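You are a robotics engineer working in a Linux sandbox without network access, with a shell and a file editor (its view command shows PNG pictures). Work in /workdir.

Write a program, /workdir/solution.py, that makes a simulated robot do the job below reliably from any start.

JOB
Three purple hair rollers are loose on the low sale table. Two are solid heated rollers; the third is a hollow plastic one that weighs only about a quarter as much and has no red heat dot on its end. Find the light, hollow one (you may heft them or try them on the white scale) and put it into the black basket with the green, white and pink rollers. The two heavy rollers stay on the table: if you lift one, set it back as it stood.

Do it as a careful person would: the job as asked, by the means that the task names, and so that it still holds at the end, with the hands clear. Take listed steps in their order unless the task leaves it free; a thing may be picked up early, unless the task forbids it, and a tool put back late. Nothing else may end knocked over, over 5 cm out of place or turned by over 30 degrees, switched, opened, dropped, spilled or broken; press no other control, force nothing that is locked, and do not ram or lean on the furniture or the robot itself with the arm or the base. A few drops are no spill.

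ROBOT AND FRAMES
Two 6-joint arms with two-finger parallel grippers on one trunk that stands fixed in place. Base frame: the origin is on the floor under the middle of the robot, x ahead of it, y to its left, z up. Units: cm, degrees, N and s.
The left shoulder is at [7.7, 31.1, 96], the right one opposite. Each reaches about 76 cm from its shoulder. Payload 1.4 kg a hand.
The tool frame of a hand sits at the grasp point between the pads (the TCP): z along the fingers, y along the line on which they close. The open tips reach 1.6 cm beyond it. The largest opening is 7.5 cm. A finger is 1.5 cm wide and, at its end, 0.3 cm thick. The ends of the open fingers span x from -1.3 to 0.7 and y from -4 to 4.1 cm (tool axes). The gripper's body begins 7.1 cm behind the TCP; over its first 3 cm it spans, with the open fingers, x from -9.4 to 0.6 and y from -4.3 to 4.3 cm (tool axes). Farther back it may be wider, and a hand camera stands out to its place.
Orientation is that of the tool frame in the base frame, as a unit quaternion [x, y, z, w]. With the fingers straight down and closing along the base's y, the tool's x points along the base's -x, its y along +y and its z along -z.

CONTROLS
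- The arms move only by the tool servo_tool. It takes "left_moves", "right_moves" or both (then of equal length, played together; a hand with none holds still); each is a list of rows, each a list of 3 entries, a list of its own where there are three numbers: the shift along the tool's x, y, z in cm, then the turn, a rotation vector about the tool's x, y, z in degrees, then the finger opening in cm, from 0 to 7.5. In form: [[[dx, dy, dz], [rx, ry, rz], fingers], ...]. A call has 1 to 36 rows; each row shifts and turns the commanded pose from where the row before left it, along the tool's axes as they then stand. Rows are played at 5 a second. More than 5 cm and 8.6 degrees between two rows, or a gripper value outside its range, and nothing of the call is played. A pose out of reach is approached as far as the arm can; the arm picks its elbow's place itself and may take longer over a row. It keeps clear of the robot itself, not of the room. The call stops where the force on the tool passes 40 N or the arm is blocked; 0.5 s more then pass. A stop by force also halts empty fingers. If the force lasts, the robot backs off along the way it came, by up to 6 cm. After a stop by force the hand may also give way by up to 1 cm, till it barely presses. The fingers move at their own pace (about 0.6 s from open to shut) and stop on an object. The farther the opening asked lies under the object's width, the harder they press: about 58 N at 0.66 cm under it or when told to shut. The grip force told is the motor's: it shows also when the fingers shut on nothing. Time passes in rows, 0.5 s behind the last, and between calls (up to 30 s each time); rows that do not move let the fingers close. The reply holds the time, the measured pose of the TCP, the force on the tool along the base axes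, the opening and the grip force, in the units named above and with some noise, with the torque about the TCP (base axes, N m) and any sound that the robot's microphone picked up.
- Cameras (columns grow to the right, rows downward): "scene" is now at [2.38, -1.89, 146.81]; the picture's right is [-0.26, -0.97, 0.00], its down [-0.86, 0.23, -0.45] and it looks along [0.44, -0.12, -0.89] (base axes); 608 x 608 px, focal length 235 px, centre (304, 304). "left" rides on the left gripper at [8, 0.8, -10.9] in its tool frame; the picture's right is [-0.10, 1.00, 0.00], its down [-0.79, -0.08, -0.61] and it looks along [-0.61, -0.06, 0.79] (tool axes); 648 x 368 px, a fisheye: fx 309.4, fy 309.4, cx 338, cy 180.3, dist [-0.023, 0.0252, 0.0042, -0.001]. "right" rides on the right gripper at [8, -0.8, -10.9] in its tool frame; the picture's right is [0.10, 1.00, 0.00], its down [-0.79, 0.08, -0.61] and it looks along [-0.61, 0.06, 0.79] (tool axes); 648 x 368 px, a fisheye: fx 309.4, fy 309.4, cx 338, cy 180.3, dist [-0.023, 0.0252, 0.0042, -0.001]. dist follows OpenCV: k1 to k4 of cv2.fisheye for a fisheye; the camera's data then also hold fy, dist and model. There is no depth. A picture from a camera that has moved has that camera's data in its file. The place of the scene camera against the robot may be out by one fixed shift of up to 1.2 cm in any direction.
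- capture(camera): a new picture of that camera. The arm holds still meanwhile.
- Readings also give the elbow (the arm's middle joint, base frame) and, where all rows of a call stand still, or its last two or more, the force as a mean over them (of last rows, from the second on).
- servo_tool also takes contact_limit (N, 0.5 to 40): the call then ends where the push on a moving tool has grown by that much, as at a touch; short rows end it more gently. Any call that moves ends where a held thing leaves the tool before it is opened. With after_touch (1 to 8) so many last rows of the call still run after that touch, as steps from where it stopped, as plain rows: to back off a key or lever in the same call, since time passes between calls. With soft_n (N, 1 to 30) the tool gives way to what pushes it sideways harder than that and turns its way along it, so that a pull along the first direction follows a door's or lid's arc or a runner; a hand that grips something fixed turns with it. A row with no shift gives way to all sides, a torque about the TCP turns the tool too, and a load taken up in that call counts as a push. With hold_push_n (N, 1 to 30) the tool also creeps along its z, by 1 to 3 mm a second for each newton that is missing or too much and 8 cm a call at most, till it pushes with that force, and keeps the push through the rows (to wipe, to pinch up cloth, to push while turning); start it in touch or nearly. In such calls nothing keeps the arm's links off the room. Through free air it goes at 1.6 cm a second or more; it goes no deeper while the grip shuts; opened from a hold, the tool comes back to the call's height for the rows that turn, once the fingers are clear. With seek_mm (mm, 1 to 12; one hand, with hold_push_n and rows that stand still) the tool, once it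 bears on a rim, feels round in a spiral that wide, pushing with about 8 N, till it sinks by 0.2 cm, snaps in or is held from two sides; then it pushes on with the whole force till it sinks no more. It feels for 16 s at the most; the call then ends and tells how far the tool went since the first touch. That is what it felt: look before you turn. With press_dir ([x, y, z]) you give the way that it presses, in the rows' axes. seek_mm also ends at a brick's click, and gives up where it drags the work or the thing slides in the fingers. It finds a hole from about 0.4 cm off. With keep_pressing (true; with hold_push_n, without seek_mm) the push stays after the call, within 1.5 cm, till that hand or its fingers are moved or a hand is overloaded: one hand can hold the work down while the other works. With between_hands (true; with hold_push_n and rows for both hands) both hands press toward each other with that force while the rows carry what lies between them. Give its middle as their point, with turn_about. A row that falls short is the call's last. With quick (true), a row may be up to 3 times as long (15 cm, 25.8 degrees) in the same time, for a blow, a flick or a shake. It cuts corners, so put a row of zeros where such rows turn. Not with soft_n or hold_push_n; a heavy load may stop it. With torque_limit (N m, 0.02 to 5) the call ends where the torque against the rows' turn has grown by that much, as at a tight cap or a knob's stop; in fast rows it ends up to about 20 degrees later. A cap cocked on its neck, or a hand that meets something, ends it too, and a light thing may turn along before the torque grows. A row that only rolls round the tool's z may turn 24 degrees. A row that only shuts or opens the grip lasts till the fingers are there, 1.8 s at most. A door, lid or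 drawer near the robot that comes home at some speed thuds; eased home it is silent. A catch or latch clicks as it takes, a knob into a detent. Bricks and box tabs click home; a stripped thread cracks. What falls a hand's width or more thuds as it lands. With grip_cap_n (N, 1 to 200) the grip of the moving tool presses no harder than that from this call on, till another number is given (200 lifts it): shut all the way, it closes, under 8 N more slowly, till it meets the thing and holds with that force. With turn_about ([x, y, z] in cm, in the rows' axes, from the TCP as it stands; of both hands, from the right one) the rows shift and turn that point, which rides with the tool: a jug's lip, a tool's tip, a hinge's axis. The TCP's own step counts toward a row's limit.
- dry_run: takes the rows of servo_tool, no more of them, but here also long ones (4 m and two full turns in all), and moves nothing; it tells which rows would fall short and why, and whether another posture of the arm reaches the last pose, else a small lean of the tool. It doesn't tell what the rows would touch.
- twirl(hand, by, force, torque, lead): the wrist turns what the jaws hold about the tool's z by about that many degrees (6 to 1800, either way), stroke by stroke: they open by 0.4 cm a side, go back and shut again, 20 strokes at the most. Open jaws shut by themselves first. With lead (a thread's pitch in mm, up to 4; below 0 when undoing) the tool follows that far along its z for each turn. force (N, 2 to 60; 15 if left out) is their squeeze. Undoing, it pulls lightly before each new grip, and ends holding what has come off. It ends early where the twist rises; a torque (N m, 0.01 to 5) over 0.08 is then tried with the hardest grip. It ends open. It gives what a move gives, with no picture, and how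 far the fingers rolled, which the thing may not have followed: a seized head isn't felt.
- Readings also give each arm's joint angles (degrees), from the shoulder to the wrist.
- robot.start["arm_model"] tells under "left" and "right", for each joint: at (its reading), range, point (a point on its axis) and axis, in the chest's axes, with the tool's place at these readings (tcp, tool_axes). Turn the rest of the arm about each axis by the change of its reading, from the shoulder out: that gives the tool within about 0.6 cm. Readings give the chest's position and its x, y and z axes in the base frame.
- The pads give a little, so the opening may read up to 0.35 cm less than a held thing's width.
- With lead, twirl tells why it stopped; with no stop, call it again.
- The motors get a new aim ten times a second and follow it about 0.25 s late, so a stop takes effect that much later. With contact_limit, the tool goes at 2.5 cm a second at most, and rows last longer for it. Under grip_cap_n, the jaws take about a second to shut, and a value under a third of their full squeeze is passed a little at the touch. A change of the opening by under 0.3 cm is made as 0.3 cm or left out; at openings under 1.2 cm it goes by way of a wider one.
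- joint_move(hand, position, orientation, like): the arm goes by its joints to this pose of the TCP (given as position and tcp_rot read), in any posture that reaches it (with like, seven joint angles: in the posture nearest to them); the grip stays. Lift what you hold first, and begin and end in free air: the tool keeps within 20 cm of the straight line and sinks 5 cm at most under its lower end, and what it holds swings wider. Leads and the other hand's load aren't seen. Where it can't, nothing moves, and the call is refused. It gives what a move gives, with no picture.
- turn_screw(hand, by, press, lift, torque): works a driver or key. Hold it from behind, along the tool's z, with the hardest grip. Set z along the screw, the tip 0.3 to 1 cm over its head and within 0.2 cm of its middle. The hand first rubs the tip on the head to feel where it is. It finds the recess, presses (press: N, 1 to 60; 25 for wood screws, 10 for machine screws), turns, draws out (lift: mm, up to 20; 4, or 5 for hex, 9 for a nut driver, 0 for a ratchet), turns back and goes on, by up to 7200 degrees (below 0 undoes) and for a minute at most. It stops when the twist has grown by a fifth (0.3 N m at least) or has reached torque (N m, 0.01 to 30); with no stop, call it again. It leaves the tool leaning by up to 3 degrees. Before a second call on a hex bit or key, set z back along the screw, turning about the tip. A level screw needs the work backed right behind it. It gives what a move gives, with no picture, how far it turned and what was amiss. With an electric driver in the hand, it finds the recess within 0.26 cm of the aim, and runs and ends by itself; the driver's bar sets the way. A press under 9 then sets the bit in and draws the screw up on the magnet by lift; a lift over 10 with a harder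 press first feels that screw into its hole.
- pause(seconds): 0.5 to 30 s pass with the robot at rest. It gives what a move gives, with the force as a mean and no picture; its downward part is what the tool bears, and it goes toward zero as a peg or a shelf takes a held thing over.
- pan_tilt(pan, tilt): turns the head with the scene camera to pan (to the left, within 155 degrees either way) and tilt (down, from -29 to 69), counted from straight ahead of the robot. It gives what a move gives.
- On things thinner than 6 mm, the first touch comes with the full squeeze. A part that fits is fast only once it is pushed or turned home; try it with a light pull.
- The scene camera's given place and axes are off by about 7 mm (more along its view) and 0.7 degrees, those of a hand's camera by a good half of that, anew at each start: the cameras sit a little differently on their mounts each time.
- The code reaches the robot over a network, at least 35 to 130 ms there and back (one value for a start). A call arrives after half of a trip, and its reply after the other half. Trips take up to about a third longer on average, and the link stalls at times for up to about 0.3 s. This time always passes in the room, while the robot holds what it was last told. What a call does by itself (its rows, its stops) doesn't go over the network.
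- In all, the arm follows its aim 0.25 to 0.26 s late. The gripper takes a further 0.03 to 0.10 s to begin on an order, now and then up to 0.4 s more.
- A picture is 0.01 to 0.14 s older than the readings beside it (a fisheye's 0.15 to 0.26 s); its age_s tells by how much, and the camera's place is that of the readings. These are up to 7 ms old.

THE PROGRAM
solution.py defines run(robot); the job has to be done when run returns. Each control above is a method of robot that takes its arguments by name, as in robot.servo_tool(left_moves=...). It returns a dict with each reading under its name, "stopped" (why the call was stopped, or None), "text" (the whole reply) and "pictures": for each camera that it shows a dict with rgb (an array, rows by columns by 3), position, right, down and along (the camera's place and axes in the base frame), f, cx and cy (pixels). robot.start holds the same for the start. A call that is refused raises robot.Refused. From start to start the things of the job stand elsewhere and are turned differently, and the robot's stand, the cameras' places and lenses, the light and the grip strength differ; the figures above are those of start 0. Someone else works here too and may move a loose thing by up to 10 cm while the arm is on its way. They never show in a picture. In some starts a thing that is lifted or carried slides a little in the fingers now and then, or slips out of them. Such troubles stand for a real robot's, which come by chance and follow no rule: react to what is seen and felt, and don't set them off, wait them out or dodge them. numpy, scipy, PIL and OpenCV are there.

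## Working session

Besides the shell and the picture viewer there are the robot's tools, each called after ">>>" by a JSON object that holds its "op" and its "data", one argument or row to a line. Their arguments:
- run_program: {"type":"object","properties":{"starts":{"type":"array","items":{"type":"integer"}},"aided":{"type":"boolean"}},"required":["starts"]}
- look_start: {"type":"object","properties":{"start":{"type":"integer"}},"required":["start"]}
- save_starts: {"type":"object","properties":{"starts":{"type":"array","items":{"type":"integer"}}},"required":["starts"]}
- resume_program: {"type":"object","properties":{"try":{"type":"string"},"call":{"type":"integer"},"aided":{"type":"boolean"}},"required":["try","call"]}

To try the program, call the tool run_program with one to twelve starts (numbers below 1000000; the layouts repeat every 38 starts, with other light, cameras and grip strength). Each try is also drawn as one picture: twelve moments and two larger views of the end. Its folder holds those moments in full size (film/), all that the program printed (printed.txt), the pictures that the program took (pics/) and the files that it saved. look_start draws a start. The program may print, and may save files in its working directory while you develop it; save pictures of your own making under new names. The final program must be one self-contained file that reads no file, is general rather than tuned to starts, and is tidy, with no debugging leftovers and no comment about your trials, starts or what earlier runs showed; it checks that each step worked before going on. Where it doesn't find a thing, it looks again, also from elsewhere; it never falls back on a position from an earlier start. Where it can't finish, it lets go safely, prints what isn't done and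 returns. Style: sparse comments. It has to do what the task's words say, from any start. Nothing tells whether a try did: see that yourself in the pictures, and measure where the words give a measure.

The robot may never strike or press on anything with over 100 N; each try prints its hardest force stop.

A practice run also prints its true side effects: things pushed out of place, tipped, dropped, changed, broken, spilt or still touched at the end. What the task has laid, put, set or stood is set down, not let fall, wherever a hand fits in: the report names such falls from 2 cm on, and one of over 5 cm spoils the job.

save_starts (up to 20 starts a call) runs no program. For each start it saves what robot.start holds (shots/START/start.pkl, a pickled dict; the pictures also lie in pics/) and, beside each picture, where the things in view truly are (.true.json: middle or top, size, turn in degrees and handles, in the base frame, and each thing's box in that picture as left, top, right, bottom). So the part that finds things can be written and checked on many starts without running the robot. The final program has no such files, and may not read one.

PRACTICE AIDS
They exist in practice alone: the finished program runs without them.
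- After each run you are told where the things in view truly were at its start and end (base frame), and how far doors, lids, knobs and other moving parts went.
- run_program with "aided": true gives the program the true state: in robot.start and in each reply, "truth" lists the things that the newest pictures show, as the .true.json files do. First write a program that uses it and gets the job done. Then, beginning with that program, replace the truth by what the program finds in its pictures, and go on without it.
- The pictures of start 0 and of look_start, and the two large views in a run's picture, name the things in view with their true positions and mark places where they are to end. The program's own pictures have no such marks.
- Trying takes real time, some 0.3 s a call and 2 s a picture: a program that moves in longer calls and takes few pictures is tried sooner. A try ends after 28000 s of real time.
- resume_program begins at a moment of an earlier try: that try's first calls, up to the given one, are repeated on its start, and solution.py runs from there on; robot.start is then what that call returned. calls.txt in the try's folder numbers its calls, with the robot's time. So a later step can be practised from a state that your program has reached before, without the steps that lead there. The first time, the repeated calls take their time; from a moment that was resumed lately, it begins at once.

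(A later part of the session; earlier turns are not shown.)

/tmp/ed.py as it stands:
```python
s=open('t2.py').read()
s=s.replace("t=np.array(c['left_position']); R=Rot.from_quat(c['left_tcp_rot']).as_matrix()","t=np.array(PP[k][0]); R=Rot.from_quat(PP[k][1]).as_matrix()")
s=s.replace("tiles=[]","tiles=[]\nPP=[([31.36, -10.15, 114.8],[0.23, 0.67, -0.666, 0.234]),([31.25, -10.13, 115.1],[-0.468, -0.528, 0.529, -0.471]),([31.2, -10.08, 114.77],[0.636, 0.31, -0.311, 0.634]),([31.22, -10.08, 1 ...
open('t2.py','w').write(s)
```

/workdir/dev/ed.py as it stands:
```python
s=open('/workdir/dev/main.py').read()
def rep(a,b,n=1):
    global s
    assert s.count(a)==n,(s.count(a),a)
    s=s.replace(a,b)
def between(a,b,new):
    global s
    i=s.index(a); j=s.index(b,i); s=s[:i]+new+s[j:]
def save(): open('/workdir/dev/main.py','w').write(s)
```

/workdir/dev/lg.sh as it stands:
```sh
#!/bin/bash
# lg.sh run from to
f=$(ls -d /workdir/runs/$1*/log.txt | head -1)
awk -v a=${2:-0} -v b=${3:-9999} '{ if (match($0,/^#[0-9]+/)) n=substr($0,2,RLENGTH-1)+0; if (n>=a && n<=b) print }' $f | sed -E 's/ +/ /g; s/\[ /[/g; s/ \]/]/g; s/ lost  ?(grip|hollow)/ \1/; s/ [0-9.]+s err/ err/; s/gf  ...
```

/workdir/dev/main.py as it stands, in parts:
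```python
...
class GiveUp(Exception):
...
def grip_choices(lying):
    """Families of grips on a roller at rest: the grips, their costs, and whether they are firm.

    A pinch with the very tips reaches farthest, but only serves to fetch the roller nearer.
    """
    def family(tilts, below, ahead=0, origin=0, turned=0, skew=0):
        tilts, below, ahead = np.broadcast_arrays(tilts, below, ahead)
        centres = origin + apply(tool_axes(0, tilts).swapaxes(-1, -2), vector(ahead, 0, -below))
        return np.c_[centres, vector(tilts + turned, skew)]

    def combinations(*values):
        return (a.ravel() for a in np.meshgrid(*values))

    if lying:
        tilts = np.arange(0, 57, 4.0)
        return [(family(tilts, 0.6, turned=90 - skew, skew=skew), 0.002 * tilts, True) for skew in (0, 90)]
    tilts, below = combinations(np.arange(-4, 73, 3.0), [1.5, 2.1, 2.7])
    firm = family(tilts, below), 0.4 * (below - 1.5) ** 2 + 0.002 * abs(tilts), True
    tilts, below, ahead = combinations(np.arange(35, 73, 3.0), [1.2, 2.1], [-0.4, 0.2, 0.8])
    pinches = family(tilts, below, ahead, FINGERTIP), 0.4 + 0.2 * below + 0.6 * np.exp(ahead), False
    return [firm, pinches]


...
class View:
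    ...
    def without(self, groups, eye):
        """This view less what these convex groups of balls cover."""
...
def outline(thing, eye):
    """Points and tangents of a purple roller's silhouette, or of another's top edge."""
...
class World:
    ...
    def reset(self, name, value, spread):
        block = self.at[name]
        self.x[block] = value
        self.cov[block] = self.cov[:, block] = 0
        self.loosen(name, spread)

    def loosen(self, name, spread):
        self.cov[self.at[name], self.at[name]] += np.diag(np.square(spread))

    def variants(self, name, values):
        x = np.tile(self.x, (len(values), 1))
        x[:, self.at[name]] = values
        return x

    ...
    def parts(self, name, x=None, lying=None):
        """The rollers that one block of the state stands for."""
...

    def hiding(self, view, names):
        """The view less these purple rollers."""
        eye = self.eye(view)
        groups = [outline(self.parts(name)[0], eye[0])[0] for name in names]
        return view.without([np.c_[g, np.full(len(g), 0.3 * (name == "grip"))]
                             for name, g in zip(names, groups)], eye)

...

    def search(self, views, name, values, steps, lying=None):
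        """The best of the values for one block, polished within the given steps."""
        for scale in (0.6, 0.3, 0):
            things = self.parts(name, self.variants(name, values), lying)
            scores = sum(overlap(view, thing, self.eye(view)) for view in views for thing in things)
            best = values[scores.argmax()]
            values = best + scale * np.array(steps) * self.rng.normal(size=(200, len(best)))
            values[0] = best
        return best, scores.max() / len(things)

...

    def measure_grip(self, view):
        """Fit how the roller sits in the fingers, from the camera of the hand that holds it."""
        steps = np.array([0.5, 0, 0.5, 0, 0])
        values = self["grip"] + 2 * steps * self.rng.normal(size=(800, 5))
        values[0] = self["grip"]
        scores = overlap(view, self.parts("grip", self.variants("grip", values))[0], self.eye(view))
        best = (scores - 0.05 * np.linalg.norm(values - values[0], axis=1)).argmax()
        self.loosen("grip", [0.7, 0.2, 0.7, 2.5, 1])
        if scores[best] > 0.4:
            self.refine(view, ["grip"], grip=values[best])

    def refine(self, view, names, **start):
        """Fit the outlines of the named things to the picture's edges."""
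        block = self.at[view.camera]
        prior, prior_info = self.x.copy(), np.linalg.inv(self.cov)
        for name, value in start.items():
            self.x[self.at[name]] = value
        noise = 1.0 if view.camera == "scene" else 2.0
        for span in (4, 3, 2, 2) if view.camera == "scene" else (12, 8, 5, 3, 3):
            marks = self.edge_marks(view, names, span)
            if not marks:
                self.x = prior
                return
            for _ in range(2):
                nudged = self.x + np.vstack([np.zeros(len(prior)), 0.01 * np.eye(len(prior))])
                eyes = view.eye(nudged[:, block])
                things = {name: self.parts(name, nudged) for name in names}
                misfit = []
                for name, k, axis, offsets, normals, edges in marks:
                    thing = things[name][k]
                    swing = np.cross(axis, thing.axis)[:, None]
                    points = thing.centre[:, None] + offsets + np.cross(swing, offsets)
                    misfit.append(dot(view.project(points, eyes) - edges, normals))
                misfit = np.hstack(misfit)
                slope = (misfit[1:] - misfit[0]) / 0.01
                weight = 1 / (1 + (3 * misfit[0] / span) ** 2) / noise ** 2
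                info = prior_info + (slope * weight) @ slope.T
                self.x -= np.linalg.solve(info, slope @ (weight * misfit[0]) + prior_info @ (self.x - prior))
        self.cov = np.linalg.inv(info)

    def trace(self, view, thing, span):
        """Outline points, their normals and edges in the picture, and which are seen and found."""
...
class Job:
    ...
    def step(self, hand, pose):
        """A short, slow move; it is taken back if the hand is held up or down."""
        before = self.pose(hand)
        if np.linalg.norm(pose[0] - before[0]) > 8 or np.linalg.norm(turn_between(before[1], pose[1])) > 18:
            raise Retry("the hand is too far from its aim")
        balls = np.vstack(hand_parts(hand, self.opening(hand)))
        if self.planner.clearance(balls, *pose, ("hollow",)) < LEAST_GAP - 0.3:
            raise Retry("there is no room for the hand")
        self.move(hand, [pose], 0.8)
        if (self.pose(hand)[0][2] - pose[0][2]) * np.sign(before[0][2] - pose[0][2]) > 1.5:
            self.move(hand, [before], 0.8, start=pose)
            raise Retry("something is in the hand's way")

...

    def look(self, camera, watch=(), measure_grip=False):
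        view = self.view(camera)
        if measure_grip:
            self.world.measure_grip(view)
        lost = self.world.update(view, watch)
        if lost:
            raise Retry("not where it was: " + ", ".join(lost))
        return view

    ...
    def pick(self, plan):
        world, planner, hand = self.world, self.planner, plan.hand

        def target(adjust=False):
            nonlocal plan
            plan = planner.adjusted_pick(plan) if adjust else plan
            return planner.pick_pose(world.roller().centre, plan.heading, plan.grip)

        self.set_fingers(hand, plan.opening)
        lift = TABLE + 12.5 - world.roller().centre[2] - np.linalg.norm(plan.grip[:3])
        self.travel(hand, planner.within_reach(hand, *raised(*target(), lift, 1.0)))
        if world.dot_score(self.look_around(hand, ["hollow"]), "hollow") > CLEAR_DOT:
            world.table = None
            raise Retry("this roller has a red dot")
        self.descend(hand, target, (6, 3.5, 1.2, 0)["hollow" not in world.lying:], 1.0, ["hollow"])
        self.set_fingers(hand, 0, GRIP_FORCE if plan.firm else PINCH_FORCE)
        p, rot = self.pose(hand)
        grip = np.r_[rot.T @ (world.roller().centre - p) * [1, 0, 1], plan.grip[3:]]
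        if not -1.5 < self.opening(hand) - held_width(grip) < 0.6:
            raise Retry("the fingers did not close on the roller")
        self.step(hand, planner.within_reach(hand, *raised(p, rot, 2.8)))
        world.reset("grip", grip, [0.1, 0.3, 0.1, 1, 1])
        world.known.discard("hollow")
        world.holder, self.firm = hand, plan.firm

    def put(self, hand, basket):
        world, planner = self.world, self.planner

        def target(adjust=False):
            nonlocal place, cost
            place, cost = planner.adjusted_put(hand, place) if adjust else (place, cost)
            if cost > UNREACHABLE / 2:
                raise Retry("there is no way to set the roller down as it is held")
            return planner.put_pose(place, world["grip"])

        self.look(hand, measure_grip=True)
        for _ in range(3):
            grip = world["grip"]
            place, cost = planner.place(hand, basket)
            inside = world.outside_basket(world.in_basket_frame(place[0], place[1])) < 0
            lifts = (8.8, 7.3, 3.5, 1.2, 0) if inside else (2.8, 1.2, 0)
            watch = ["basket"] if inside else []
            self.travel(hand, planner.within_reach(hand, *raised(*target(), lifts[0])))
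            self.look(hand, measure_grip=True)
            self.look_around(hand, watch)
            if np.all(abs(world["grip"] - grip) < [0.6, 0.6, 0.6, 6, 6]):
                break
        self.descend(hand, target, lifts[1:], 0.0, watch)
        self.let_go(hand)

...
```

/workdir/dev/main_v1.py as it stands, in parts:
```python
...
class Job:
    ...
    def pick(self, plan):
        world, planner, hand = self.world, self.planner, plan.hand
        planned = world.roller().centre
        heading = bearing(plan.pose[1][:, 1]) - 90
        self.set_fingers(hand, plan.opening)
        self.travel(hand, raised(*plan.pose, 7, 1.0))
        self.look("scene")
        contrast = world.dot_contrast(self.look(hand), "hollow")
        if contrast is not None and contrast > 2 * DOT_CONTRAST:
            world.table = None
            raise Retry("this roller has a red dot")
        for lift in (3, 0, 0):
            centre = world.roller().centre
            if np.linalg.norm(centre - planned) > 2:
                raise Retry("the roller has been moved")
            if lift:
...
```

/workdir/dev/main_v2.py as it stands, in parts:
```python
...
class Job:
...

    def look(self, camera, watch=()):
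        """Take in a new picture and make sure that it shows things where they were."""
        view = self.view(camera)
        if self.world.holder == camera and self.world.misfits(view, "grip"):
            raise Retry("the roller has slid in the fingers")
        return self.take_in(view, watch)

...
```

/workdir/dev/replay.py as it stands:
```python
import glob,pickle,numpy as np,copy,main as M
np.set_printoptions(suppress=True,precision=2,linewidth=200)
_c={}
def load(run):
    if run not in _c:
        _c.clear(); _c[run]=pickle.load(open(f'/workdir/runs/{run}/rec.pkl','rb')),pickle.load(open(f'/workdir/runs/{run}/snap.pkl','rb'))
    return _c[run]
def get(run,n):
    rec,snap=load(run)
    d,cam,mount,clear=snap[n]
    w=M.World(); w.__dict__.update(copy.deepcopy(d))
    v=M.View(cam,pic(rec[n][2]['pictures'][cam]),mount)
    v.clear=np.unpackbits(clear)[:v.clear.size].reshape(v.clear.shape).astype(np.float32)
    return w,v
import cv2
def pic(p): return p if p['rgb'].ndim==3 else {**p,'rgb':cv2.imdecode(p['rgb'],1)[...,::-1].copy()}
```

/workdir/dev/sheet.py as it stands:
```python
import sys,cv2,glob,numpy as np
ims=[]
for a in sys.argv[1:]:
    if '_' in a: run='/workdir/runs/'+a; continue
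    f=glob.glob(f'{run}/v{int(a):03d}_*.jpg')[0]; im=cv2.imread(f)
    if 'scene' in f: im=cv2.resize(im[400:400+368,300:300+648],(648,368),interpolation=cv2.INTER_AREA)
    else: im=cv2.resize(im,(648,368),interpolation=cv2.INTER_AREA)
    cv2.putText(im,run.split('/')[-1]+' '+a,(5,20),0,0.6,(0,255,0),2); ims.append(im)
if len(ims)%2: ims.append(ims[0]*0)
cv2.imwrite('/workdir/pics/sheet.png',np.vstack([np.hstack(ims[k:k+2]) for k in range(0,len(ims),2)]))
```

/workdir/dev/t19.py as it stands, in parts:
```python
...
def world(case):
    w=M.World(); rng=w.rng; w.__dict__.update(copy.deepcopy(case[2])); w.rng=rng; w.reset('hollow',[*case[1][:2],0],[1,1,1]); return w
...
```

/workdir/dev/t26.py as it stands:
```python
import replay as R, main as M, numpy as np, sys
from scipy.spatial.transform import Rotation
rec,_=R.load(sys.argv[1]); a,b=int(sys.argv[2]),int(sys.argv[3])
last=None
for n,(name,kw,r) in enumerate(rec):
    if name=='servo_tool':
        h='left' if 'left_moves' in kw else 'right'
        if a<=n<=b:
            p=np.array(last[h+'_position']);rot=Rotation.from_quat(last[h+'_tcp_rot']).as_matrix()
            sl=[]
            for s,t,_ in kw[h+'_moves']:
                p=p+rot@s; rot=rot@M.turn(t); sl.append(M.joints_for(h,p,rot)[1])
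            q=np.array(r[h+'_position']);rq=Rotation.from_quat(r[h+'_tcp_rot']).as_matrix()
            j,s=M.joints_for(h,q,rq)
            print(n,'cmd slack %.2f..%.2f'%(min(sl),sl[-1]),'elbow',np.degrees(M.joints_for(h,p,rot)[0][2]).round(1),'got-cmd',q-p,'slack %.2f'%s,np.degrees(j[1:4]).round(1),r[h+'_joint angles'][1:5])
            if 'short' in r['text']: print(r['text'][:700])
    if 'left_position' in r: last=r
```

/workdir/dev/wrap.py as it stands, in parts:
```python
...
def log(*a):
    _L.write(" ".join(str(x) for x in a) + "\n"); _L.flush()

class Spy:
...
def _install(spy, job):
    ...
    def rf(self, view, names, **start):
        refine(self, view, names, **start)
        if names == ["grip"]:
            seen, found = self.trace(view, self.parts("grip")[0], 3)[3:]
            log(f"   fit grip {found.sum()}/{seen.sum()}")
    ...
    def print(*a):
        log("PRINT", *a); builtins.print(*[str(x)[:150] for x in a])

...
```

```bash
cd /workdir/dev; W=190 ./lg.sh 021_start57 26 66 | grep -v "idle\|see scene"; python t26.py 021_start57 26 66 | cut -c1-150
```

```text
#26 t=43.5 left 36 rows -> [55.63, -5.19, 85.44] op 4.3 F [-2.6, 1.4, 0.3] 
#27 t=44.5 left 2 rows -> [55.6, -5.2, 84.84] op 4.3 F [1.1, -0.1, 0.6]  miss [0.07 0.09 0.24] 0.6 gap 3.39 slack 1.35 | fit grip 31/31 |
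< measure_grip 0.0s [1.5 -0.63 1.77 37.21 -0.23]
#28 see left err [-0.23 -0.07 -0.51 -2.03 0.89 -1.74] lost  fit basket 37/48 |
#29 see left err [-0.22 -0.1 -0.46 -1.95 1.03 -1.72] lost  fit basket 121/122 | fit grip 10/10 |
< adjust [0. -0.15 0.07 -0.18 -1.81] cost 0.74 -> 0.61
#32 t=47.5 left 7 rows -> [54.3, -4.47, 82.41] op 4.3 F [4.5, -1.9, 1.1]  miss [-0.32 0.25 -0.93] 1.1 gap 3.17 slack 1.65 | fit basket 57/64 |
#33 see left err [-0.11 0.16 -0.37 -1.88 0.79 -1.83] lost  fit basket 109/114 | fit grip 10/10 |
#36 t=50.5 left 8 rows -> [55.43, -5.15, 81.04] op 4.27 F [-1.4, 0.9, 1.3]  miss [0.8 -0.28 1.56] 2.1 gap 3.00 slack 1.17 |
#37 t=52.7 left 8 rows -> [54.53, -4.53, 82.73] op 4.27 F [-2.7, 1.4, -2.0]  miss [0.23 -0.06 0.32] 0.2 gap 3.15 slack 1.38 |
PRINT Trying again: something is in the hand's way
> back_off
#38 t=54.9 left 8 rows -> [54.74, -4.72, 87.2] op 4.27 F [7.6, -4.0, -0.3]  miss [0.2 -0.18 0.91] 1.1 gap 5.49 slack 1.16 |
> survey fit basket 126/128 | fit grip 11/12 |
> put left fit grip 33/33 |
< measure_grip 0.0s [1.47 -0.64 1.78 37.92 -0.44]
#42 see left err [-0.1 -0.08 -0.42 -1.68 0.55 -1.85] lost 
< place 0.3s [2.64 2.06 -81.02 0. 0.] cost 0.61
< route 0.0s [55.17 -4.83 84.62]
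#43 t=58.1 left 5 rows -> [54.83, -4.67, 85.12] op 4.27 F [-2.1, -0.1, 0.8]  miss [0.06 -0.14 0.27] 0.7 gap 3.31 slack 1.26 | fit grip 33/33 |
< measure_grip 0.0s [1.51 -0.64 1.75 37.53 -0.65]
#44 see left err [-0.03 -0.08 -0.42 -1.76 0.63 -1.86] lost  fit basket 41/48 |
#45 see left err [-0.01 -0.09 -0.43 -1.75 0.63 -1.86] lost  fit basket 120/123 | fit grip 10/10 |
#48 t=61.0 left 6 rows -> [54.62, -4.54, 83.12] op 4.27 F [-1.4, 1.5, 1.3]  miss [-0. 0.12 -0.19] 0.4 gap 3.05 slack 1.33 | fit basket 49/58 |
#49 see left err [-0. 0.12 -0.35 -1.82 0.58 -1.9] lost  fit basket 115/116 | fit grip 10/10 |
#52 t=64.2 left 9 rows -> [54.66, -4.73, 79.47] op 4.27 F [3.2, -1.0, 1.2]  miss [0.05 0.1 0.01] 0.4 gap 2.49 slack 1.31 | fit basket 21/23 |
#53 see left err [0.01 0.14 -0.3 -1.79 0.57 -1.89] lost  fit basket 94/100 | fit grip 10/10 |
#56 t=67.0 left 7 rows -> [54.37, -4.78, 76.83] op 4.27 F [-6.9, 4.4, 0.6]  miss [-0.26 0.01 -0.31] 0.8 gap 1.65 slack 1.11 | fit basket 0/0 |
#57 see left err [-0.03 0.16 -0.3 -1.79 0.59 -1.9] lost  fit basket 87/90 | fit grip 1/1 |
#60 t=69.3 left 5 rows -> [54.86, -4.86, 76.12] op 4.27 F [-1.3, 0.2, 1.2]  miss [0.22 -0.06 0.19] 0.5 gap 1.52 slack 0.86 | fit basket 0/0 |
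#61 see left err [-0.03 0.16 -0.3 -1.79 0.59 -1.9] lost  fit basket 87/89 | fit grip 0/0 |
> let_go left
#64 t=71.3 left 3 rows -> [54.76, -4.68, 76.12] op 5.78 F [-5.4, 2.7, 0.2] 
#65 t=74.1 left 11 rows -> [54.69, -4.79, 82.06] op 5.78 F [0.2, 0.1, -0.9]  miss [-0.08 -0.1 -0.17] 0.8 gap 3.03 slack 0.85 |
> survey
< route 0.0s [37. 29.73 103.]
#66 t=80.1 left 27 rows -> [36.13, 29.64, 102.72] op 5.78 F [0.9, -1.9, -2.3]  miss [-0.28 0.21 -0.41] 0.9 gap 20.93 slack 2.32 | fit basket 144/144 |
26 cmd slack 0.95..1.16 elbow 38.2 got-cmd [0.25 0.12 1.79] slack 1.30 [65.3 39.5 43.4] [65.2, 0.0, 39.6, 43.5]
27 cmd slack 1.32..1.32 elbow 39.7 got-cmd [-0.03 -0.01 -0.08] slack 1.35 [65.7 40.  42.7] [65.3, 0.0, 40.8, 42.2]
32 cmd slack 1.36..1.54 elbow 41.9 got-cmd [-0.11  0.14 -0.83] slack 1.65 [66.2 42.8 43.6] [66.2, 0.0, 42.7, 43.8]
36 cmd slack 1.30..1.30 elbow 39.6 got-cmd [ 0.37 -0.02  1.1 ] slack 1.17 [70.1 38.3 42.8] [69.9, 0.0, 38.7, 42.6]
37 cmd slack 1.26..1.51 elbow 41.5 got-cmd [-0.49 -0.12 -2.42] slack 1.38 [67.1 40.4 45.2] [66.8, 0.0, 40.8, 45.0]
38 cmd slack 1.20..1.20 elbow 38.5 got-cmd [ 0.06 -0.07  0.55] slack 1.16 [63.6 38.1 48.3] [63.3, 0.0, 38.8, 47.9]
43 cmd slack 1.13..1.13 elbow 37.8 got-cmd [0.21 0.   1.85] slack 1.26 [65.2 39.2 46.7] [65.0, 0.0, 39.6, 46.5]
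48 cmd slack 1.34..1.43 elbow 40.8 got-cmd [0.23 0.01 0.16] slack 1.33 [66.9 39.8 45.9] [66.6, 0.0, 40.5, 45.5]
52 cmd slack 1.14..1.14 elbow 37.9 got-cmd [-0.15  0.23 -0.34] slack 1.31 [70.8 39.6 43.3] [70.5, 0.0, 40.2, 43.0]
56 cmd slack 1.11..1.11 elbow 37.6 got-cmd [-0.15  0.   -0.29] slack 1.11 [74.5 37.6 43.1] [74.4, 0.0, 37.8, 43.1]
60 cmd slack 0.98..0.98 elbow 36.1 got-cmd [ 0.15 -0.05  0.17] slack 0.86 [76.7 34.7 43.6] [76.5, 0.0, 35.2, 43.4]
64 cmd slack 0.88..0.88 elbow 34.9 got-cmd [-0.17  0.09 -0.63] slack 0.83 [76.8 34.4 44.3] [76.6, 0.0, 34.9, 44.1]
65 cmd slack 0.88..1.07 elbow 37.1 got-cmd [-0.21 -0.15 -1.  ] slack 0.85 [70.5 34.6 48.6] [70.1, 0.0, 35.4, 48.2]
66 cmd slack 1.38..13.97 elbow 100.2 got-cmd [-0.27  0.32 -0.5 ] slack 14.54 [ -6.8 102.   62.4] [-7.0, 0.0, 102.1, 62.5]
```

```bash
cd /workdir/dev; cat > slides.py <<'E'
import glob,re,sys,numpy as np
np.set_printoptions(suppress=True,precision=2)
n=0
for f in sorted(glob.glob(f'/workdir/runs/{sys.argv[1]}/log.txt')):
    g=None
    for l in open(f):
        if l.startswith('> pick'): g=None
        m=re.match(r'< measure_grip \S+ \[(.*)\]',l)
        if m:
            v=np.array(m[1].split(),float)
            if g is not None:
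                n+=1
                if np.linalg.norm((v-g)[:3])>0.3 or abs(v-g)[3]>3: print(f.split('/')[-2],g,v-g)
            g=v
        if 'slipped' in l: print(f.split('/')[-2],l.strip())
print(n)
E
python slides.py '0[12]*'
```

```text
010_start8 [ 1.26  0.02  1.11 56.37  0.13] [0.32 0.03 0.06 0.56 0.05]
011_start11 [ 1.03  0.11 -0.63 53.64 -0.27] [ 0.51 -0.07  1.66 -2.51 -0.01]
012_start24 PRINT Trying again: the roller slipped out of the fingers
014_start31 [ 1.04 -0.    0.66 59.    0.  ] [-0.64  0.08 -0.8   0.42 -0.34]
015_start44 [ 1.59  0.05  0.86 56.24 -0.03] [ 0.78 -0.02  0.34 -0.66 -0.13]
015_start44 [ 1.08 -0.08  1.   38.01 -0.03] [ 0.39  0.01  0.3  -0.1  -0.15]
015_start44 [ 1.47 -0.07  1.3  37.91 -0.18] [ 0.15 -0.02  0.72 -3.37  0.25]
015_start72 [ 0.91 -0.32  1.38 26.04  0.19] [ 0.26 -0.04  0.21 -0.59 -0.19]
020_start45 [ 0.61  0.33 -0.18 14.65  0.37] [-0.31 -0.08  1.32 -0.66  0.14]
107
```

```bash
cd /workdir/dev; W=170 ./lg.sh 020_start45 40 82 | grep -v "idle\|see scene" | sed -n '3,4p;15,28p'; grep -n -A1 "measure_grip" ../runs/014_start31/log.txt ../runs/015_start44/log.txt | cut -c1-90 | head -20
```

```text
#42 t=78.9 right 12 rows -> [48.08, 2.78, 79.16] op 7.5 F [-0.7, -0.8, 1.2]  miss [0.31 0.07 0.43] 0.7 gap 3.06 slack 1.83 | fit hollow 28/32 |
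#43 see right err [0.47 -0.28 -0.5 0.98 0.13 -0.81] hollow [48.4 2.84 73.2]
< route 0.0s [48.05 2.68 81.] [48.05 2.68 86.] [48.33 -16.76 86.] [48.33 -16.76 82.29]
#51 t=98.1 right 29 rows -> [48.58, -16.23, 82.75] op 4.3 F [-1.1, 0.4, 1.8]  miss [0.15 0.25 -0.18] 0.4 gap 3.13 slack 5.68 | fit grip 22/24 |
< measure_grip 0.0s [0.3 0.25 1.14 13.99 0.51]
#52 see right err [0.24 -0.28 -0.45 1.11 0.24 -1.25] lost  fit basket 45/46 |
#53 see right err [0.09 -0.37 -0.46 0.83 0.23 -1.34] lost  fit basket 49/52 | fit grip 12/12 |
< place 0.4s [3.2 -0.04 1.33 0. 1.82] cost 0.47
< route 0.0s [48.46 -16.66 83.55]
#56 t=101.2 right 4 rows -> [48.7, -16.31, 84.32] op 4.3 F [4.1, 2.3, -1.3]  miss [0.04 -0.11 0.24] 0.4 gap 3.16 slack 5.46 | fit grip 23/24 |
< measure_grip 0.0s [0.24 0.24 1.18 14.64 0.57]
#57 see right err [0.09 -0.34 -0.52 0.85 -0.13 -1.34] lost  fit basket 45/45 |
#58 see right err [0.04 -0.36 -0.52 0.75 -0.13 -1.37] lost  fit basket 59/61 | fit grip 12/12 |
#61 t=104.2 right 6 rows -> [48.47, -15.97, 82.44] op 4.28 F [4.5, 0.9, 0.5]  miss [-0.11 0.13 -0.22] 0.3 gap 3.45 slack 5.83 | fit basket 43/44 |
#62 see right err [0.06 -0.34 -0.5 0.71 -0.35 -1.33] lost  fit basket 44/47 | fit grip 11/12 |
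#65 t=107.7 right 9 rows -> [48.55, -16.1, 78.84] op 4.28 F [-3.2, -1.2, 1.2]  miss [0.03 -0.06 0.02] 0.2 gap 2.25 slack 6.09 | fit basket 50/57 |
../runs/014_start31/log.txt:38:< measure_grip 0.0s [ 1.04 -0.    0.66 59.    0.  ]
../runs/014_start31/log.txt-39-#18 see left 0.0s err [-0.35  0.19 -0.76  0.03 -3.02  1.85]
--
../runs/014_start31/log.txt:45:< measure_grip 0.0s [ 0.4   0.08 -0.14 59.42 -0.34]
../runs/014_start31/log.txt-46-#20 see left 0.1s err [-0.39 -0.12 -0.96  0.21 -3.34  2.22]
--
../runs/014_start31/log.txt:57:< measure_grip 0.0s [ 0.38  0.09 -0.12 59.01 -0.21]
../runs/014_start31/log.txt-58-#25 see left 0.1s err [-0.49 -0.28 -1.23  0.01 -2.77  2.05]
--
../runs/014_start31/log.txt:124:< measure_grip 0.0s [ 1.19  0.15  1.42 34.62  0.01]
../runs/014_start31/log.txt-125-#55 see right 0.1s err [-0.5  -0.05  0.03 -0.46 -2.33  1.3
--
../runs/014_start31/log.txt:131:< measure_grip 0.0s [ 1.24  0.15  1.36 34.62  0.04]
../runs/014_start31/log.txt-132-#57 see right 0.1s err [-0.3   0.07 -0.13 -1.24 -2.48  1.8
--
../runs/015_start44/log.txt:42:< measure_grip 0.0s [ 1.59  0.05  0.86 56.24 -0.03]
../runs/015_start44/log.txt-43-#18 see left 0.1s err [-0.03 -0.17 -0.21 -2.89 -0.91  2.77]
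--
../runs/015_start44/log.txt:49:< measure_grip 0.0s [ 2.37  0.03  1.2  55.58 -0.16]
../runs/015_start44/log.txt-50-#20 see left 0.1s err [-0.26 -0.18 -0.41 -2.98 -1.22  2.89]
```

```bash
cd /workdir/dev; python sheet.py 020_start45 50 52 014_start31 18 20 015_start44 18 20;  W=170 ./lg.sh 020_start45 46 50
```

```text
#46 t=83.4 right 5 rows -> [48.33, 3.47, 75.33] op 7.5 F [-5.9, -5.3, 1.1]  miss [0.09 0.08 0.07] 0.3 gap 2.73 slack 1.54 | fit hollow 31/34 |
#47 see right err [0.55 -0.18 -0.49 1.29 0.15 -0.89] hollow [48.39 2.84 73.2]
#48 t=87.9 right 3 rows -> [48.19, 3.39, 75.32] op 4.3 F [3.3, 1.9, -1.6] 
#49 t=90.9 right 8 rows -> [48.04, 3.11, 78.0] op 4.3 F [1.4, 1.8, -1.3]  miss [-0.15 -0.28 -0.13] 0.5 gap 3.42 slack 1.97 |
> put right fit grip 17/24 |
< measure_grip 0.0s [0.61 0.33 -0.18 14.65 0.37]
#50 see right err [0.45 -0.12 -0.55 1.29 0.38 -1.1] lost 
< place 0.4s [3.98 -0.01 1.41 0. 0.] cost 0.82
< route 0.0s [48.05 2.68 81.] [48.05 2.68 86.] [48.33 -16.76 86.] [48.33 -16.76 82.29]
```

View /workdir/pics/sheet.png

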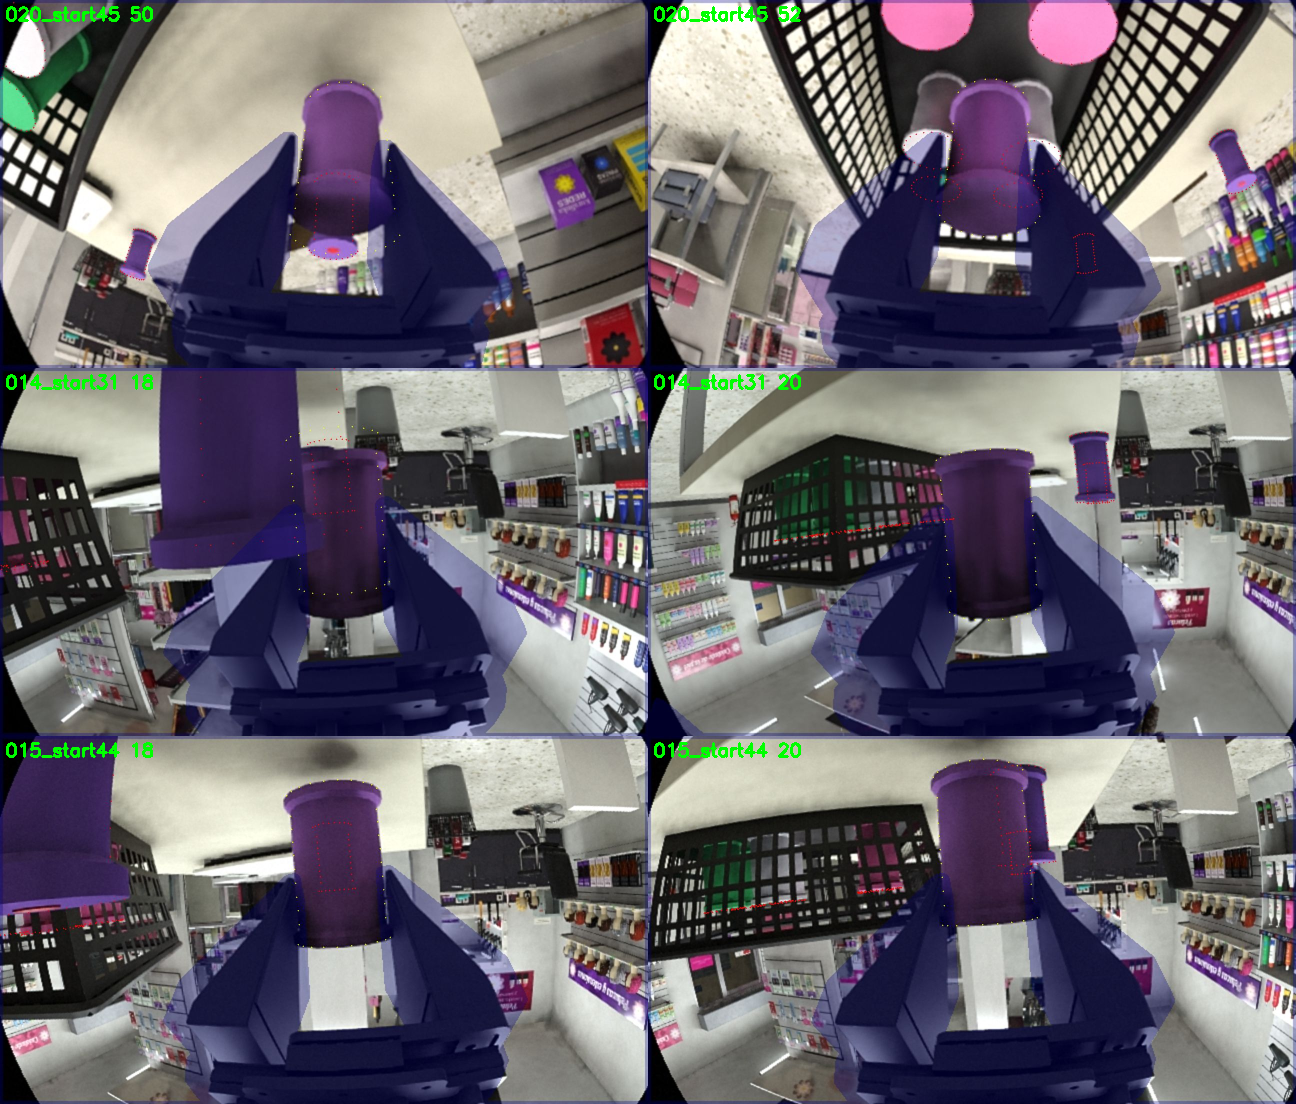

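```bash
cd /workdir/dev; cp main.py main_v5.py; python - <<'E'
from ed import *
between('    def measure_grip(','    def refine(','''    def measure_grip(self, view):
        """Fit how the roller sits in the fingers, where it may have slid, from that hand's camera."""
        view = self.hiding(view, self.known - {"basket"}, 0.5)
        down = np.r_[-view.frame[1][2] * [1, 0, 1], 0, 0]
        slides = np.arange(-1.2, 1.9, 0.3)
        values = self["grip"] + np.outer(slides, down)
        fits = [self.trace(view, self.parts("grip", x)[0], 4)[4].sum() for x in self.variants("grip", values)]
        best = np.argmax(fits - 3 * abs(slides))
        if fits[best] >= 10:
            self.loosen("grip", [0.15, 0.05, 0.15, 1, 0.5])
            self.cov[self.at["grip"], self.at["grip"]] += (0.05 + slides[best] ** 2) * np.outer(down, down)
            self.refine(view, ["grip"], grip=values[best])

''')
between('    def hiding(','    def search(','''    def hiding(self, view, names, margin=0.0):
        """The view less these purple rollers."""
        eye = self.eye(view)
        outlines = [outline(self.parts(name)[0], eye[0])[0] for name in names]
        return view.without([np.c_[points, np.full(len(points), margin)] for points in outlines], eye)

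    def unladen(self, view):
        return self.hiding(view, ["grip"], 0.3) if self.holder else view

''')
rep('''    def look(self, camera, watch=(), measure_grip=False):
        view = self.view(camera)
        if measure_grip:
''','''    def look(self, camera, watch=()):
        view = self.view(camera)
        if camera == self.world.holder:
''')
rep('''            self.look(hand, measure_grip=True)
''','')
rep('self.look(hand, measure_grip=True)','self.look(hand)')
rep('world.reset("grip", grip, [0.1, 0.3, 0.1, 1, 1])','world.reset("grip", grip, [0.5, 0.4, 0.5, 2.5, 1])')
rep('''[1.5, 2.1, 2.7])
    firm = family(tilts, below), 0.4 * (below - 1.5) ** 2 +''','''[0.9, 1.5, 2.1, 2.7])
    firm = family(tilts, below), 0.2 * (below - 0.9) ** 2 +''')
rep('pose[0][2]) > 1.5:','pose[0][2]) > 1.7:')
save()
w=open('wrap.py').read()
w=w.replace('''        if names == ["grip"]:
''','''        if names == ["grip"] and view.camera == self.holder:
''')
open('wrap.py','w').write(w)
E
cat > t32.py <<'E'
import replay as R, main as M, numpy as np, sys
for run in sys.argv[1:]:
    rec,snap=R.load(run); g=None; out=run
    for n in sorted(snap):
        if snap[n][0]['holder'] is None: g=None; continue
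        if snap[n][1]!=snap[n][0]['holder']: continue
        w,v=R.get(run,n); b=w.at['grip']
        if g is None:
            out+='\n  '; w.reset('grip',w['grip'],[.5,.4,.5,2.5,1])
        else: w.reset('grip',g,[0]*5); w.cov[b,b]=c
        w.measure_grip(v); g=w['grip']; c=w.cov[b,b].copy()
        out+=f' {n}:{g[0]:.1f},{g[2]:.1f},{g[3]:.0f}'
    print(out)
E
python t32.py 020_start45 014_start31 015_start44 015_start72 021_start57 021_start62 020_start47 020_start48 021_start58
```

```text
020_start45
   18:0.8,1.2,56 20:0.8,1.1,57 21:0.8,1.1,57 25:0.8,1.1,57 29:0.8,1.0,57
   50:0.5,0.3,15 52:0.3,1.1,14 53:0.3,1.2,14 57:0.3,1.2,14 58:0.2,1.2,15 62:0.2,1.2,15 66:0.2,1.2,15 70:0.2,1.2,15 74:0.1,1.3,14
014_start31
   18:1.0,0.7,59 20:0.4,-0.1,59 22:0.4,-0.1,59 25:0.4,-0.1,59 27:0.4,-0.1,59 31:0.4,-0.1,59 35:0.4,-0.0,59
   55:1.2,1.4,34 57:1.2,1.4,34 60:1.2,1.4,34 64:1.2,1.4,34 68:1.2,1.3,35 72:1.2,1.3,35 76:1.2,1.3,35
015_start44
   18:1.6,0.9,56 20:2.3,1.2,56 21:2.4,1.2,56 25:2.4,1.2,56 26:2.4,1.2,56 30:2.4,1.2,56 34:2.4,1.2,56
   55:1.1,1.0,38 57:1.5,1.3,38 58:1.5,1.3,38 62:1.5,1.3,38 66:1.5,1.3,38 70:1.5,1.3,38 74:1.5,1.3,38 78:1.5,1.3,38 82:1.5,1.3,38 86:1.5,1.3,38 90:1.5,1.3,38 94:1.5,1.3,38 107:1.6,1.9,36 108:1.6,2.0,36 110:1.6,2.0,35 111:1.6,2.0,35 115:1.6,2.0,35 119:1.6,2.0,35 123:1.6,2.0,34 127:1.6,2.0,33 131:1.7,2.0,33 135:1.6,2.0,32 141:1.7,2.0,32 142:1.7,2.0,32 144:1.7,2.0,32 145:1.7,2.0,32 149:1.7,1.9,32 153:1.7,1.9,32 157:1.7,1.9,32 161:1.7,1.9,32
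015_start72
   18:0.8,1.5,29 21:0.9,1.4,29 22:0.9,1.4,29 26:0.9,1.4,29 30:0.8,1.4,29
   51:0.9,1.4,26 53:1.1,1.6,26 54:1.2,1.6,25 58:1.2,1.6,26 62:1.2,1.6,26 66:1.2,1.6,26 70:1.2,1.8,25
021_start57
   25:1.5,1.8,38 28:1.5,1.8,37 29:1.5,1.8,37 33:1.5,1.7,37 40:1.6,1.8,38 42:1.5,1.8,37 44:1.5,1.8,37 45:1.5,1.8,37 49:1.5,1.8,37 53:1.5,1.8,37 57:1.5,1.8,37 61:1.5,1.8,37
021_start62
   25:1.6,0.7,59 27:1.6,0.6,60 28:1.6,0.6,60 32:1.6,0.6,60 36:1.6,0.6,60
   64:0.6,1.1,26 66:0.6,1.1,26 67:0.6,1.1,26 71:0.6,1.1,27 75:0.6,1.1,27 79:0.6,1.1,27 83:0.6,1.1,27
020_start47
   18:2.3,1.3,59 20:2.3,1.3,60 21:2.3,1.3,60 25:2.4,1.3,60 29:2.4,1.3,60 33:2.4,1.3,60 37:2.4,1.3,60
020_start48
   25:1.4,0.7,59 28:1.5,0.7,59 29:1.5,0.7,60 33:1.5,0.6,60 37:1.5,0.6,60
   58:0.9,1.6,35 61:0.9,1.7,35 62:0.9,1.7,35 66:0.9,1.6,35 70:0.9,1.6,35 74:0.9,1.6,35 78:0.9,1.6,35
021_start58
   32:2.0,1.4,50 34:2.0,1.3,51 35:2.0,1.3,51 39:2.0,1.3,51 43:2.0,1.3,51 47:2.0,1.3,51 51:2.0,1.3,51 55:2.0,1.3,51
```

```bash
cd /workdir; wc dev/main.py; cat dev/mk.sh; cat dev/wrap.py; ls dev; ls runs | tail -30
```

```text
 1378  7719 65142 dev/main.py
#!/bin/bash
cat /workdir/dev/main.py /workdir/dev/wrap.py > /workdir/solution.py


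# ---- development wrapper ----
import pickle, time, traceback, copy
np.set_printoptions(suppress=True, precision=2, linewidth=200)
_L = open("log.txt", "w")
_REC = []
_SNAP = {}
def log(*a):
    _L.write(" ".join(str(x) for x in a) + "\n"); _L.flush()

class Spy:
    def __init__(s, robot):
        s.r = robot; s.start = robot.start; s.Refused = robot.Refused; s.n = 0; s.truth = robot.start.get("truth"); s.t = 0; s.pics = 0
        _REC.append(("start", {}, {k: v for k, v in robot.start.items()}))
    def __getattr__(s, name):
        f = getattr(s.r, name)
        def call(**kw):
            s.n += 1
            try:
                r = f(**kw)
            except s.Refused as e:
                log(f"#{s.n} {name} REFUSED {e}"); raise
            _REC.append((name, kw, r))
            if r.get("truth"): s.truth = r["truth"]
            s.t = r.get("time_s", s.t)
            if name == "servo_tool":
                h = "left" if "left_moves" in kw else "right"
                log(f"#{s.n} t={s.t} {h} {len(kw[h+'_moves'])} rows -> {r[h+'_position']} op {r[h+'_opening']} gf {r[h+'_gripper_force']} F {r[h+'_ft_force']} {r['stopped'] or ''}",
                    *[l for l in r["text"].splitlines() if any(w in l.lower() for w in ("sound", "short", "heard", "thud", "left the"))])
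            elif name == "capture":
                s.pics += 1
            else:
                log(f"#{s.n} {name} {kw}")
            return r
        return call

def _overlay(world, view, n):
    img = cv2.cvtColor(view.picture["rgb"], cv2.COLOR_RGB2BGR).copy()
    img[view.clear == 0] = (img[view.clear == 0] * 0.7).astype(np.uint8) + np.uint8([40, 0, 0])
    img = cv2.resize(img, None, fx=2, fy=2, interpolation=cv2.INTER_CUBIC)
    eye = view.eye(world[view.camera])
    for name in sorted(world.known) + ['grip'] * bool(world.holder):
        for thing in world.parts(name):
            for u, v in view.project(outline(thing, eye[0])[0], eye):
                if abs(u) < 2000 and abs(v) < 2000:
                    cv2.circle(img, (int(2 * u + 1), int(2 * v + 1)), 1, (0, 255, 255) if name in ("hollow", "grip") else (0, 0, 255), -1)
    cv2.imwrite(f"v{n:03d}_{view.camera}.jpg", img, [cv2.IMWRITE_JPEG_QUALITY, 80])

def _install(spy, job):
    vinit = View.__init__
    def vi(self, *a):
        vinit(self, *a); self.n = spy.n
    View.__init__ = vi
    search = World.search
    def se(self, views, name, values, steps, lying=None):
        r = search(self, views, name, values, steps, lying)
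        if len(views) > 1 and name == "hollow": log(f"   fit search {'lying' if lying else 'up'} {r[0]} {r[1]:.2f}")
        return r
    World.search = se
    def report(self, view):
        out = ""
        cands = [t for t in spy.truth or [] if t["name"] == "hair roller"]
        est = None
        if self.holder:
            p, rot = job.pose(self.holder); est = p + rot @ self["grip"][:3]
            out += f" held {self[self.holder]}" * (view.camera != self.holder)
        elif "hollow" in self.known:
            est = self.roller().centre
        if est is not None:
            out += f" hollow {est}" * (not self.holder)
            if cands:
                c = min(cands, key=lambda t: np.linalg.norm(t["centre"] - est))
                out += f" off {est - c['centre']} tilt {c.get('tilt')}"
        for t in spy.truth or []:
            if t["name"] == "roller basket" and "basket" in self.known:
                e = self["basket"] - [*t["centre"][:2], t["yaw"]]; e[2] = (e[2] + 90) % 180 - 90
                out += f" basket off {e}"
        return out
    update = World.update
    def upd(self, view, watch=()):
        if not self.known: return update(self, view, watch)
        if view.n not in _SNAP: _SNAP[view.n] = (copy.deepcopy(self.__dict__), view.camera, view.mount, np.packbits(view.clear > 0))
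        t = time.process_time()
        lost = update(self, view, watch)
        t = time.process_time() - t
        log(f"#{view.n} see {view.camera} {t:.1f}s err {self[view.camera]} lost {lost or ''}" + report(self, view))
        _overlay(self, view, view.n)
        return lost
    World.update = upd
    def trace(cls, name, show=lambda r: ""):
        f = getattr(cls, name)
        def g(self, *a, **k):
            t = time.process_time()
            if cls is Job: log(f"> {name}", *[x for x in a if isinstance(x, str)])
            r = f(self, *a, **k)
            if show(r): log(f"< {name} {time.process_time()-t:.1f}s {show(r)}")
            return r
        setattr(cls, name, g)
    trace(Planner, "plan", lambda p: f"{p.hand} cost {p.cost:.2f} grip {p.grip} heading {p.heading:.0f} op {p.opening}")
    trace(Planner, "route", lambda w: " ".join(str(p) for p, _ in w))
    trace(Planner, "place", lambda r: f"{r[0]} cost {r[1]:.2f}")
    imp = improved
    def im(cost, x, span):
        r = imp(cost, x, span)
        if r is not x: log(f"< adjust {r - x} cost {cost(x[None, None])[0, 0]:.2f} -> {cost(r[None, None])[0, 0]:.2f}")
        return r
    globals()["improved"] = im
    ident = World.identify
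    def idn(self, views):
        r = ident(self, views)
        if self.known.issuperset(ROLLERS): log(f"< identify {r}", *[f"{sum(self.dot_score(v, n) for v in views):.3f}" for n in ROLLERS])
        return r
    World.identify = idn
    agrees = World.agrees
    def ag(self, view):
        if view.n not in _SNAP: _SNAP[view.n] = (copy.deepcopy(self.__dict__), view.camera, view.mount, np.packbits(view.clear > 0))
        r = agrees(self, view)
        log(f"#{view.n} idle {view.camera} err {self[view.camera]} {'ok' if r else 'REJECTED'}" + report(self, view))
        _overlay(self, view, view.n)
        return r
    World.agrees = ag
    trace(World, "measure_grip", lambda r: f"{job.world['grip']}")
    for name in ("pick", "put", "survey", "back_off", "let_go"):
        trace(Job, name)
    move = Job.move
    def mv(self, hand, waypoints, *a, **k):
        move(self, hand, waypoints, *a, **k)
        p, rot = self.pose(hand)
        gap = self.planner.clearance(np.vstack(hand_parts(hand, self.opening(hand))), p[None], rot[None], ("hollow",))[0]
        log(f"   miss {p - waypoints[-1][0]} {np.linalg.norm(turn_between(rot, waypoints[-1][1])):.1f} gap {gap:.2f} slack {self.planner.margin(hand, p, rot):.2f}")
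    Job.move = mv
    misfits = World.misfits
    def mf(self, view, name):
        seen, found = np.hstack([self.trace(view, thing, 2 if view.camera == "scene" else 3)[3:] for thing in self.parts(name)])
        log(f"   fit {name} {found.sum()}/{seen.sum()}")
        r = misfits(self, view, name)
        if r: _overlay(self, view, view.n + 500)
        return r
    World.misfits = mf
    refine = World.refine
    def rf(self, view, names, **start):
        refine(self, view, names, **start)
        if names == ["grip"] and view.camera == self.holder:
            seen, found = self.trace(view, self.parts("grip")[0], 3)[3:]
            log(f"   fit grip {found.sum()}/{seen.sum()}")
    World.refine = rf
    absent = World.absent
    def ab(self, view, name):
        r = absent(self, view, name)
        if r: log(f"   presence {name} absent"); _overlay(self, view, view.n + 500)
        return r
    World.absent = ab
    import builtins
    global print
    def print(*a):
        log("PRINT", *a); builtins.print(*[str(x)[:150] for x in a])

_run = run
def run(robot):
    spy = Spy(robot)
    init = Job.__init__
    def init2(self, robot):
        init(self, robot); _install(spy, self)
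    Job.__init__ = init2
    try:
        _run(spy)
    except Exception:
        log(traceback.format_exc()); print(traceback.format_exc()[-600:])
    print("calls", spy.n, "pictures", spy.pics, "t", spy.t)
    pickle.dump([(a, b, {**r, "pictures": {c: {**p, "rgb": cv2.imencode(".jpg", p["rgb"][..., ::-1], [cv2.IMWRITE_JPEG_QUALITY, 98, cv2.IMWRITE_JPEG_SAMPLING_FACTOR, cv2.IMWRITE_JPEG_SAMPLING_FACTOR_444])[1]} for c, p in (r.get("pictures") or {}).items()}}) for a, b, r in _REC], open("rec.pkl", "wb")); pickle.dump(_SNAP, open("snap.pkl", "wb"))
cmdlag.py
data.py
ed.py
exp_tips.py
kin.py
lg.sh
main.py
main_v1.py
main_v2.py
main_v3.py
main_v4.py
main_v5.py
mk.sh
moves.py
replay.py
rows.py
rows2.py
rows3.py
sheet.py
slides.py
st.py
t1.py
t10.py
t11.py
t12.py
t13.py
t14.py
t15.py
t16.py
t17.py
t18.py
t19.py
t2.py
t20.py
t21.py
t22.py
t23.py
t24.py
t25.py
t26.py
t27.py
t28.py
t29.py
t3.py
t30.py
t31.py
t32.py
t4.py
t5.py
t6.py
t7.py
t8.py
t9.py
wrap.py
015_start44
015_start46
015_start53
015_start55
015_start56
015_start61
015_start72
015_start73
015_start74
015_start75
020_start38
020_start41
020_start42
020_start43
020_start44
020_start45
020_start47
020_start48
020_start49
020_start74
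021_start50
021_start51
021_start52
021_start54
021_start57
021_start58
021_start60
021_start62
021_start63
021_start67
```

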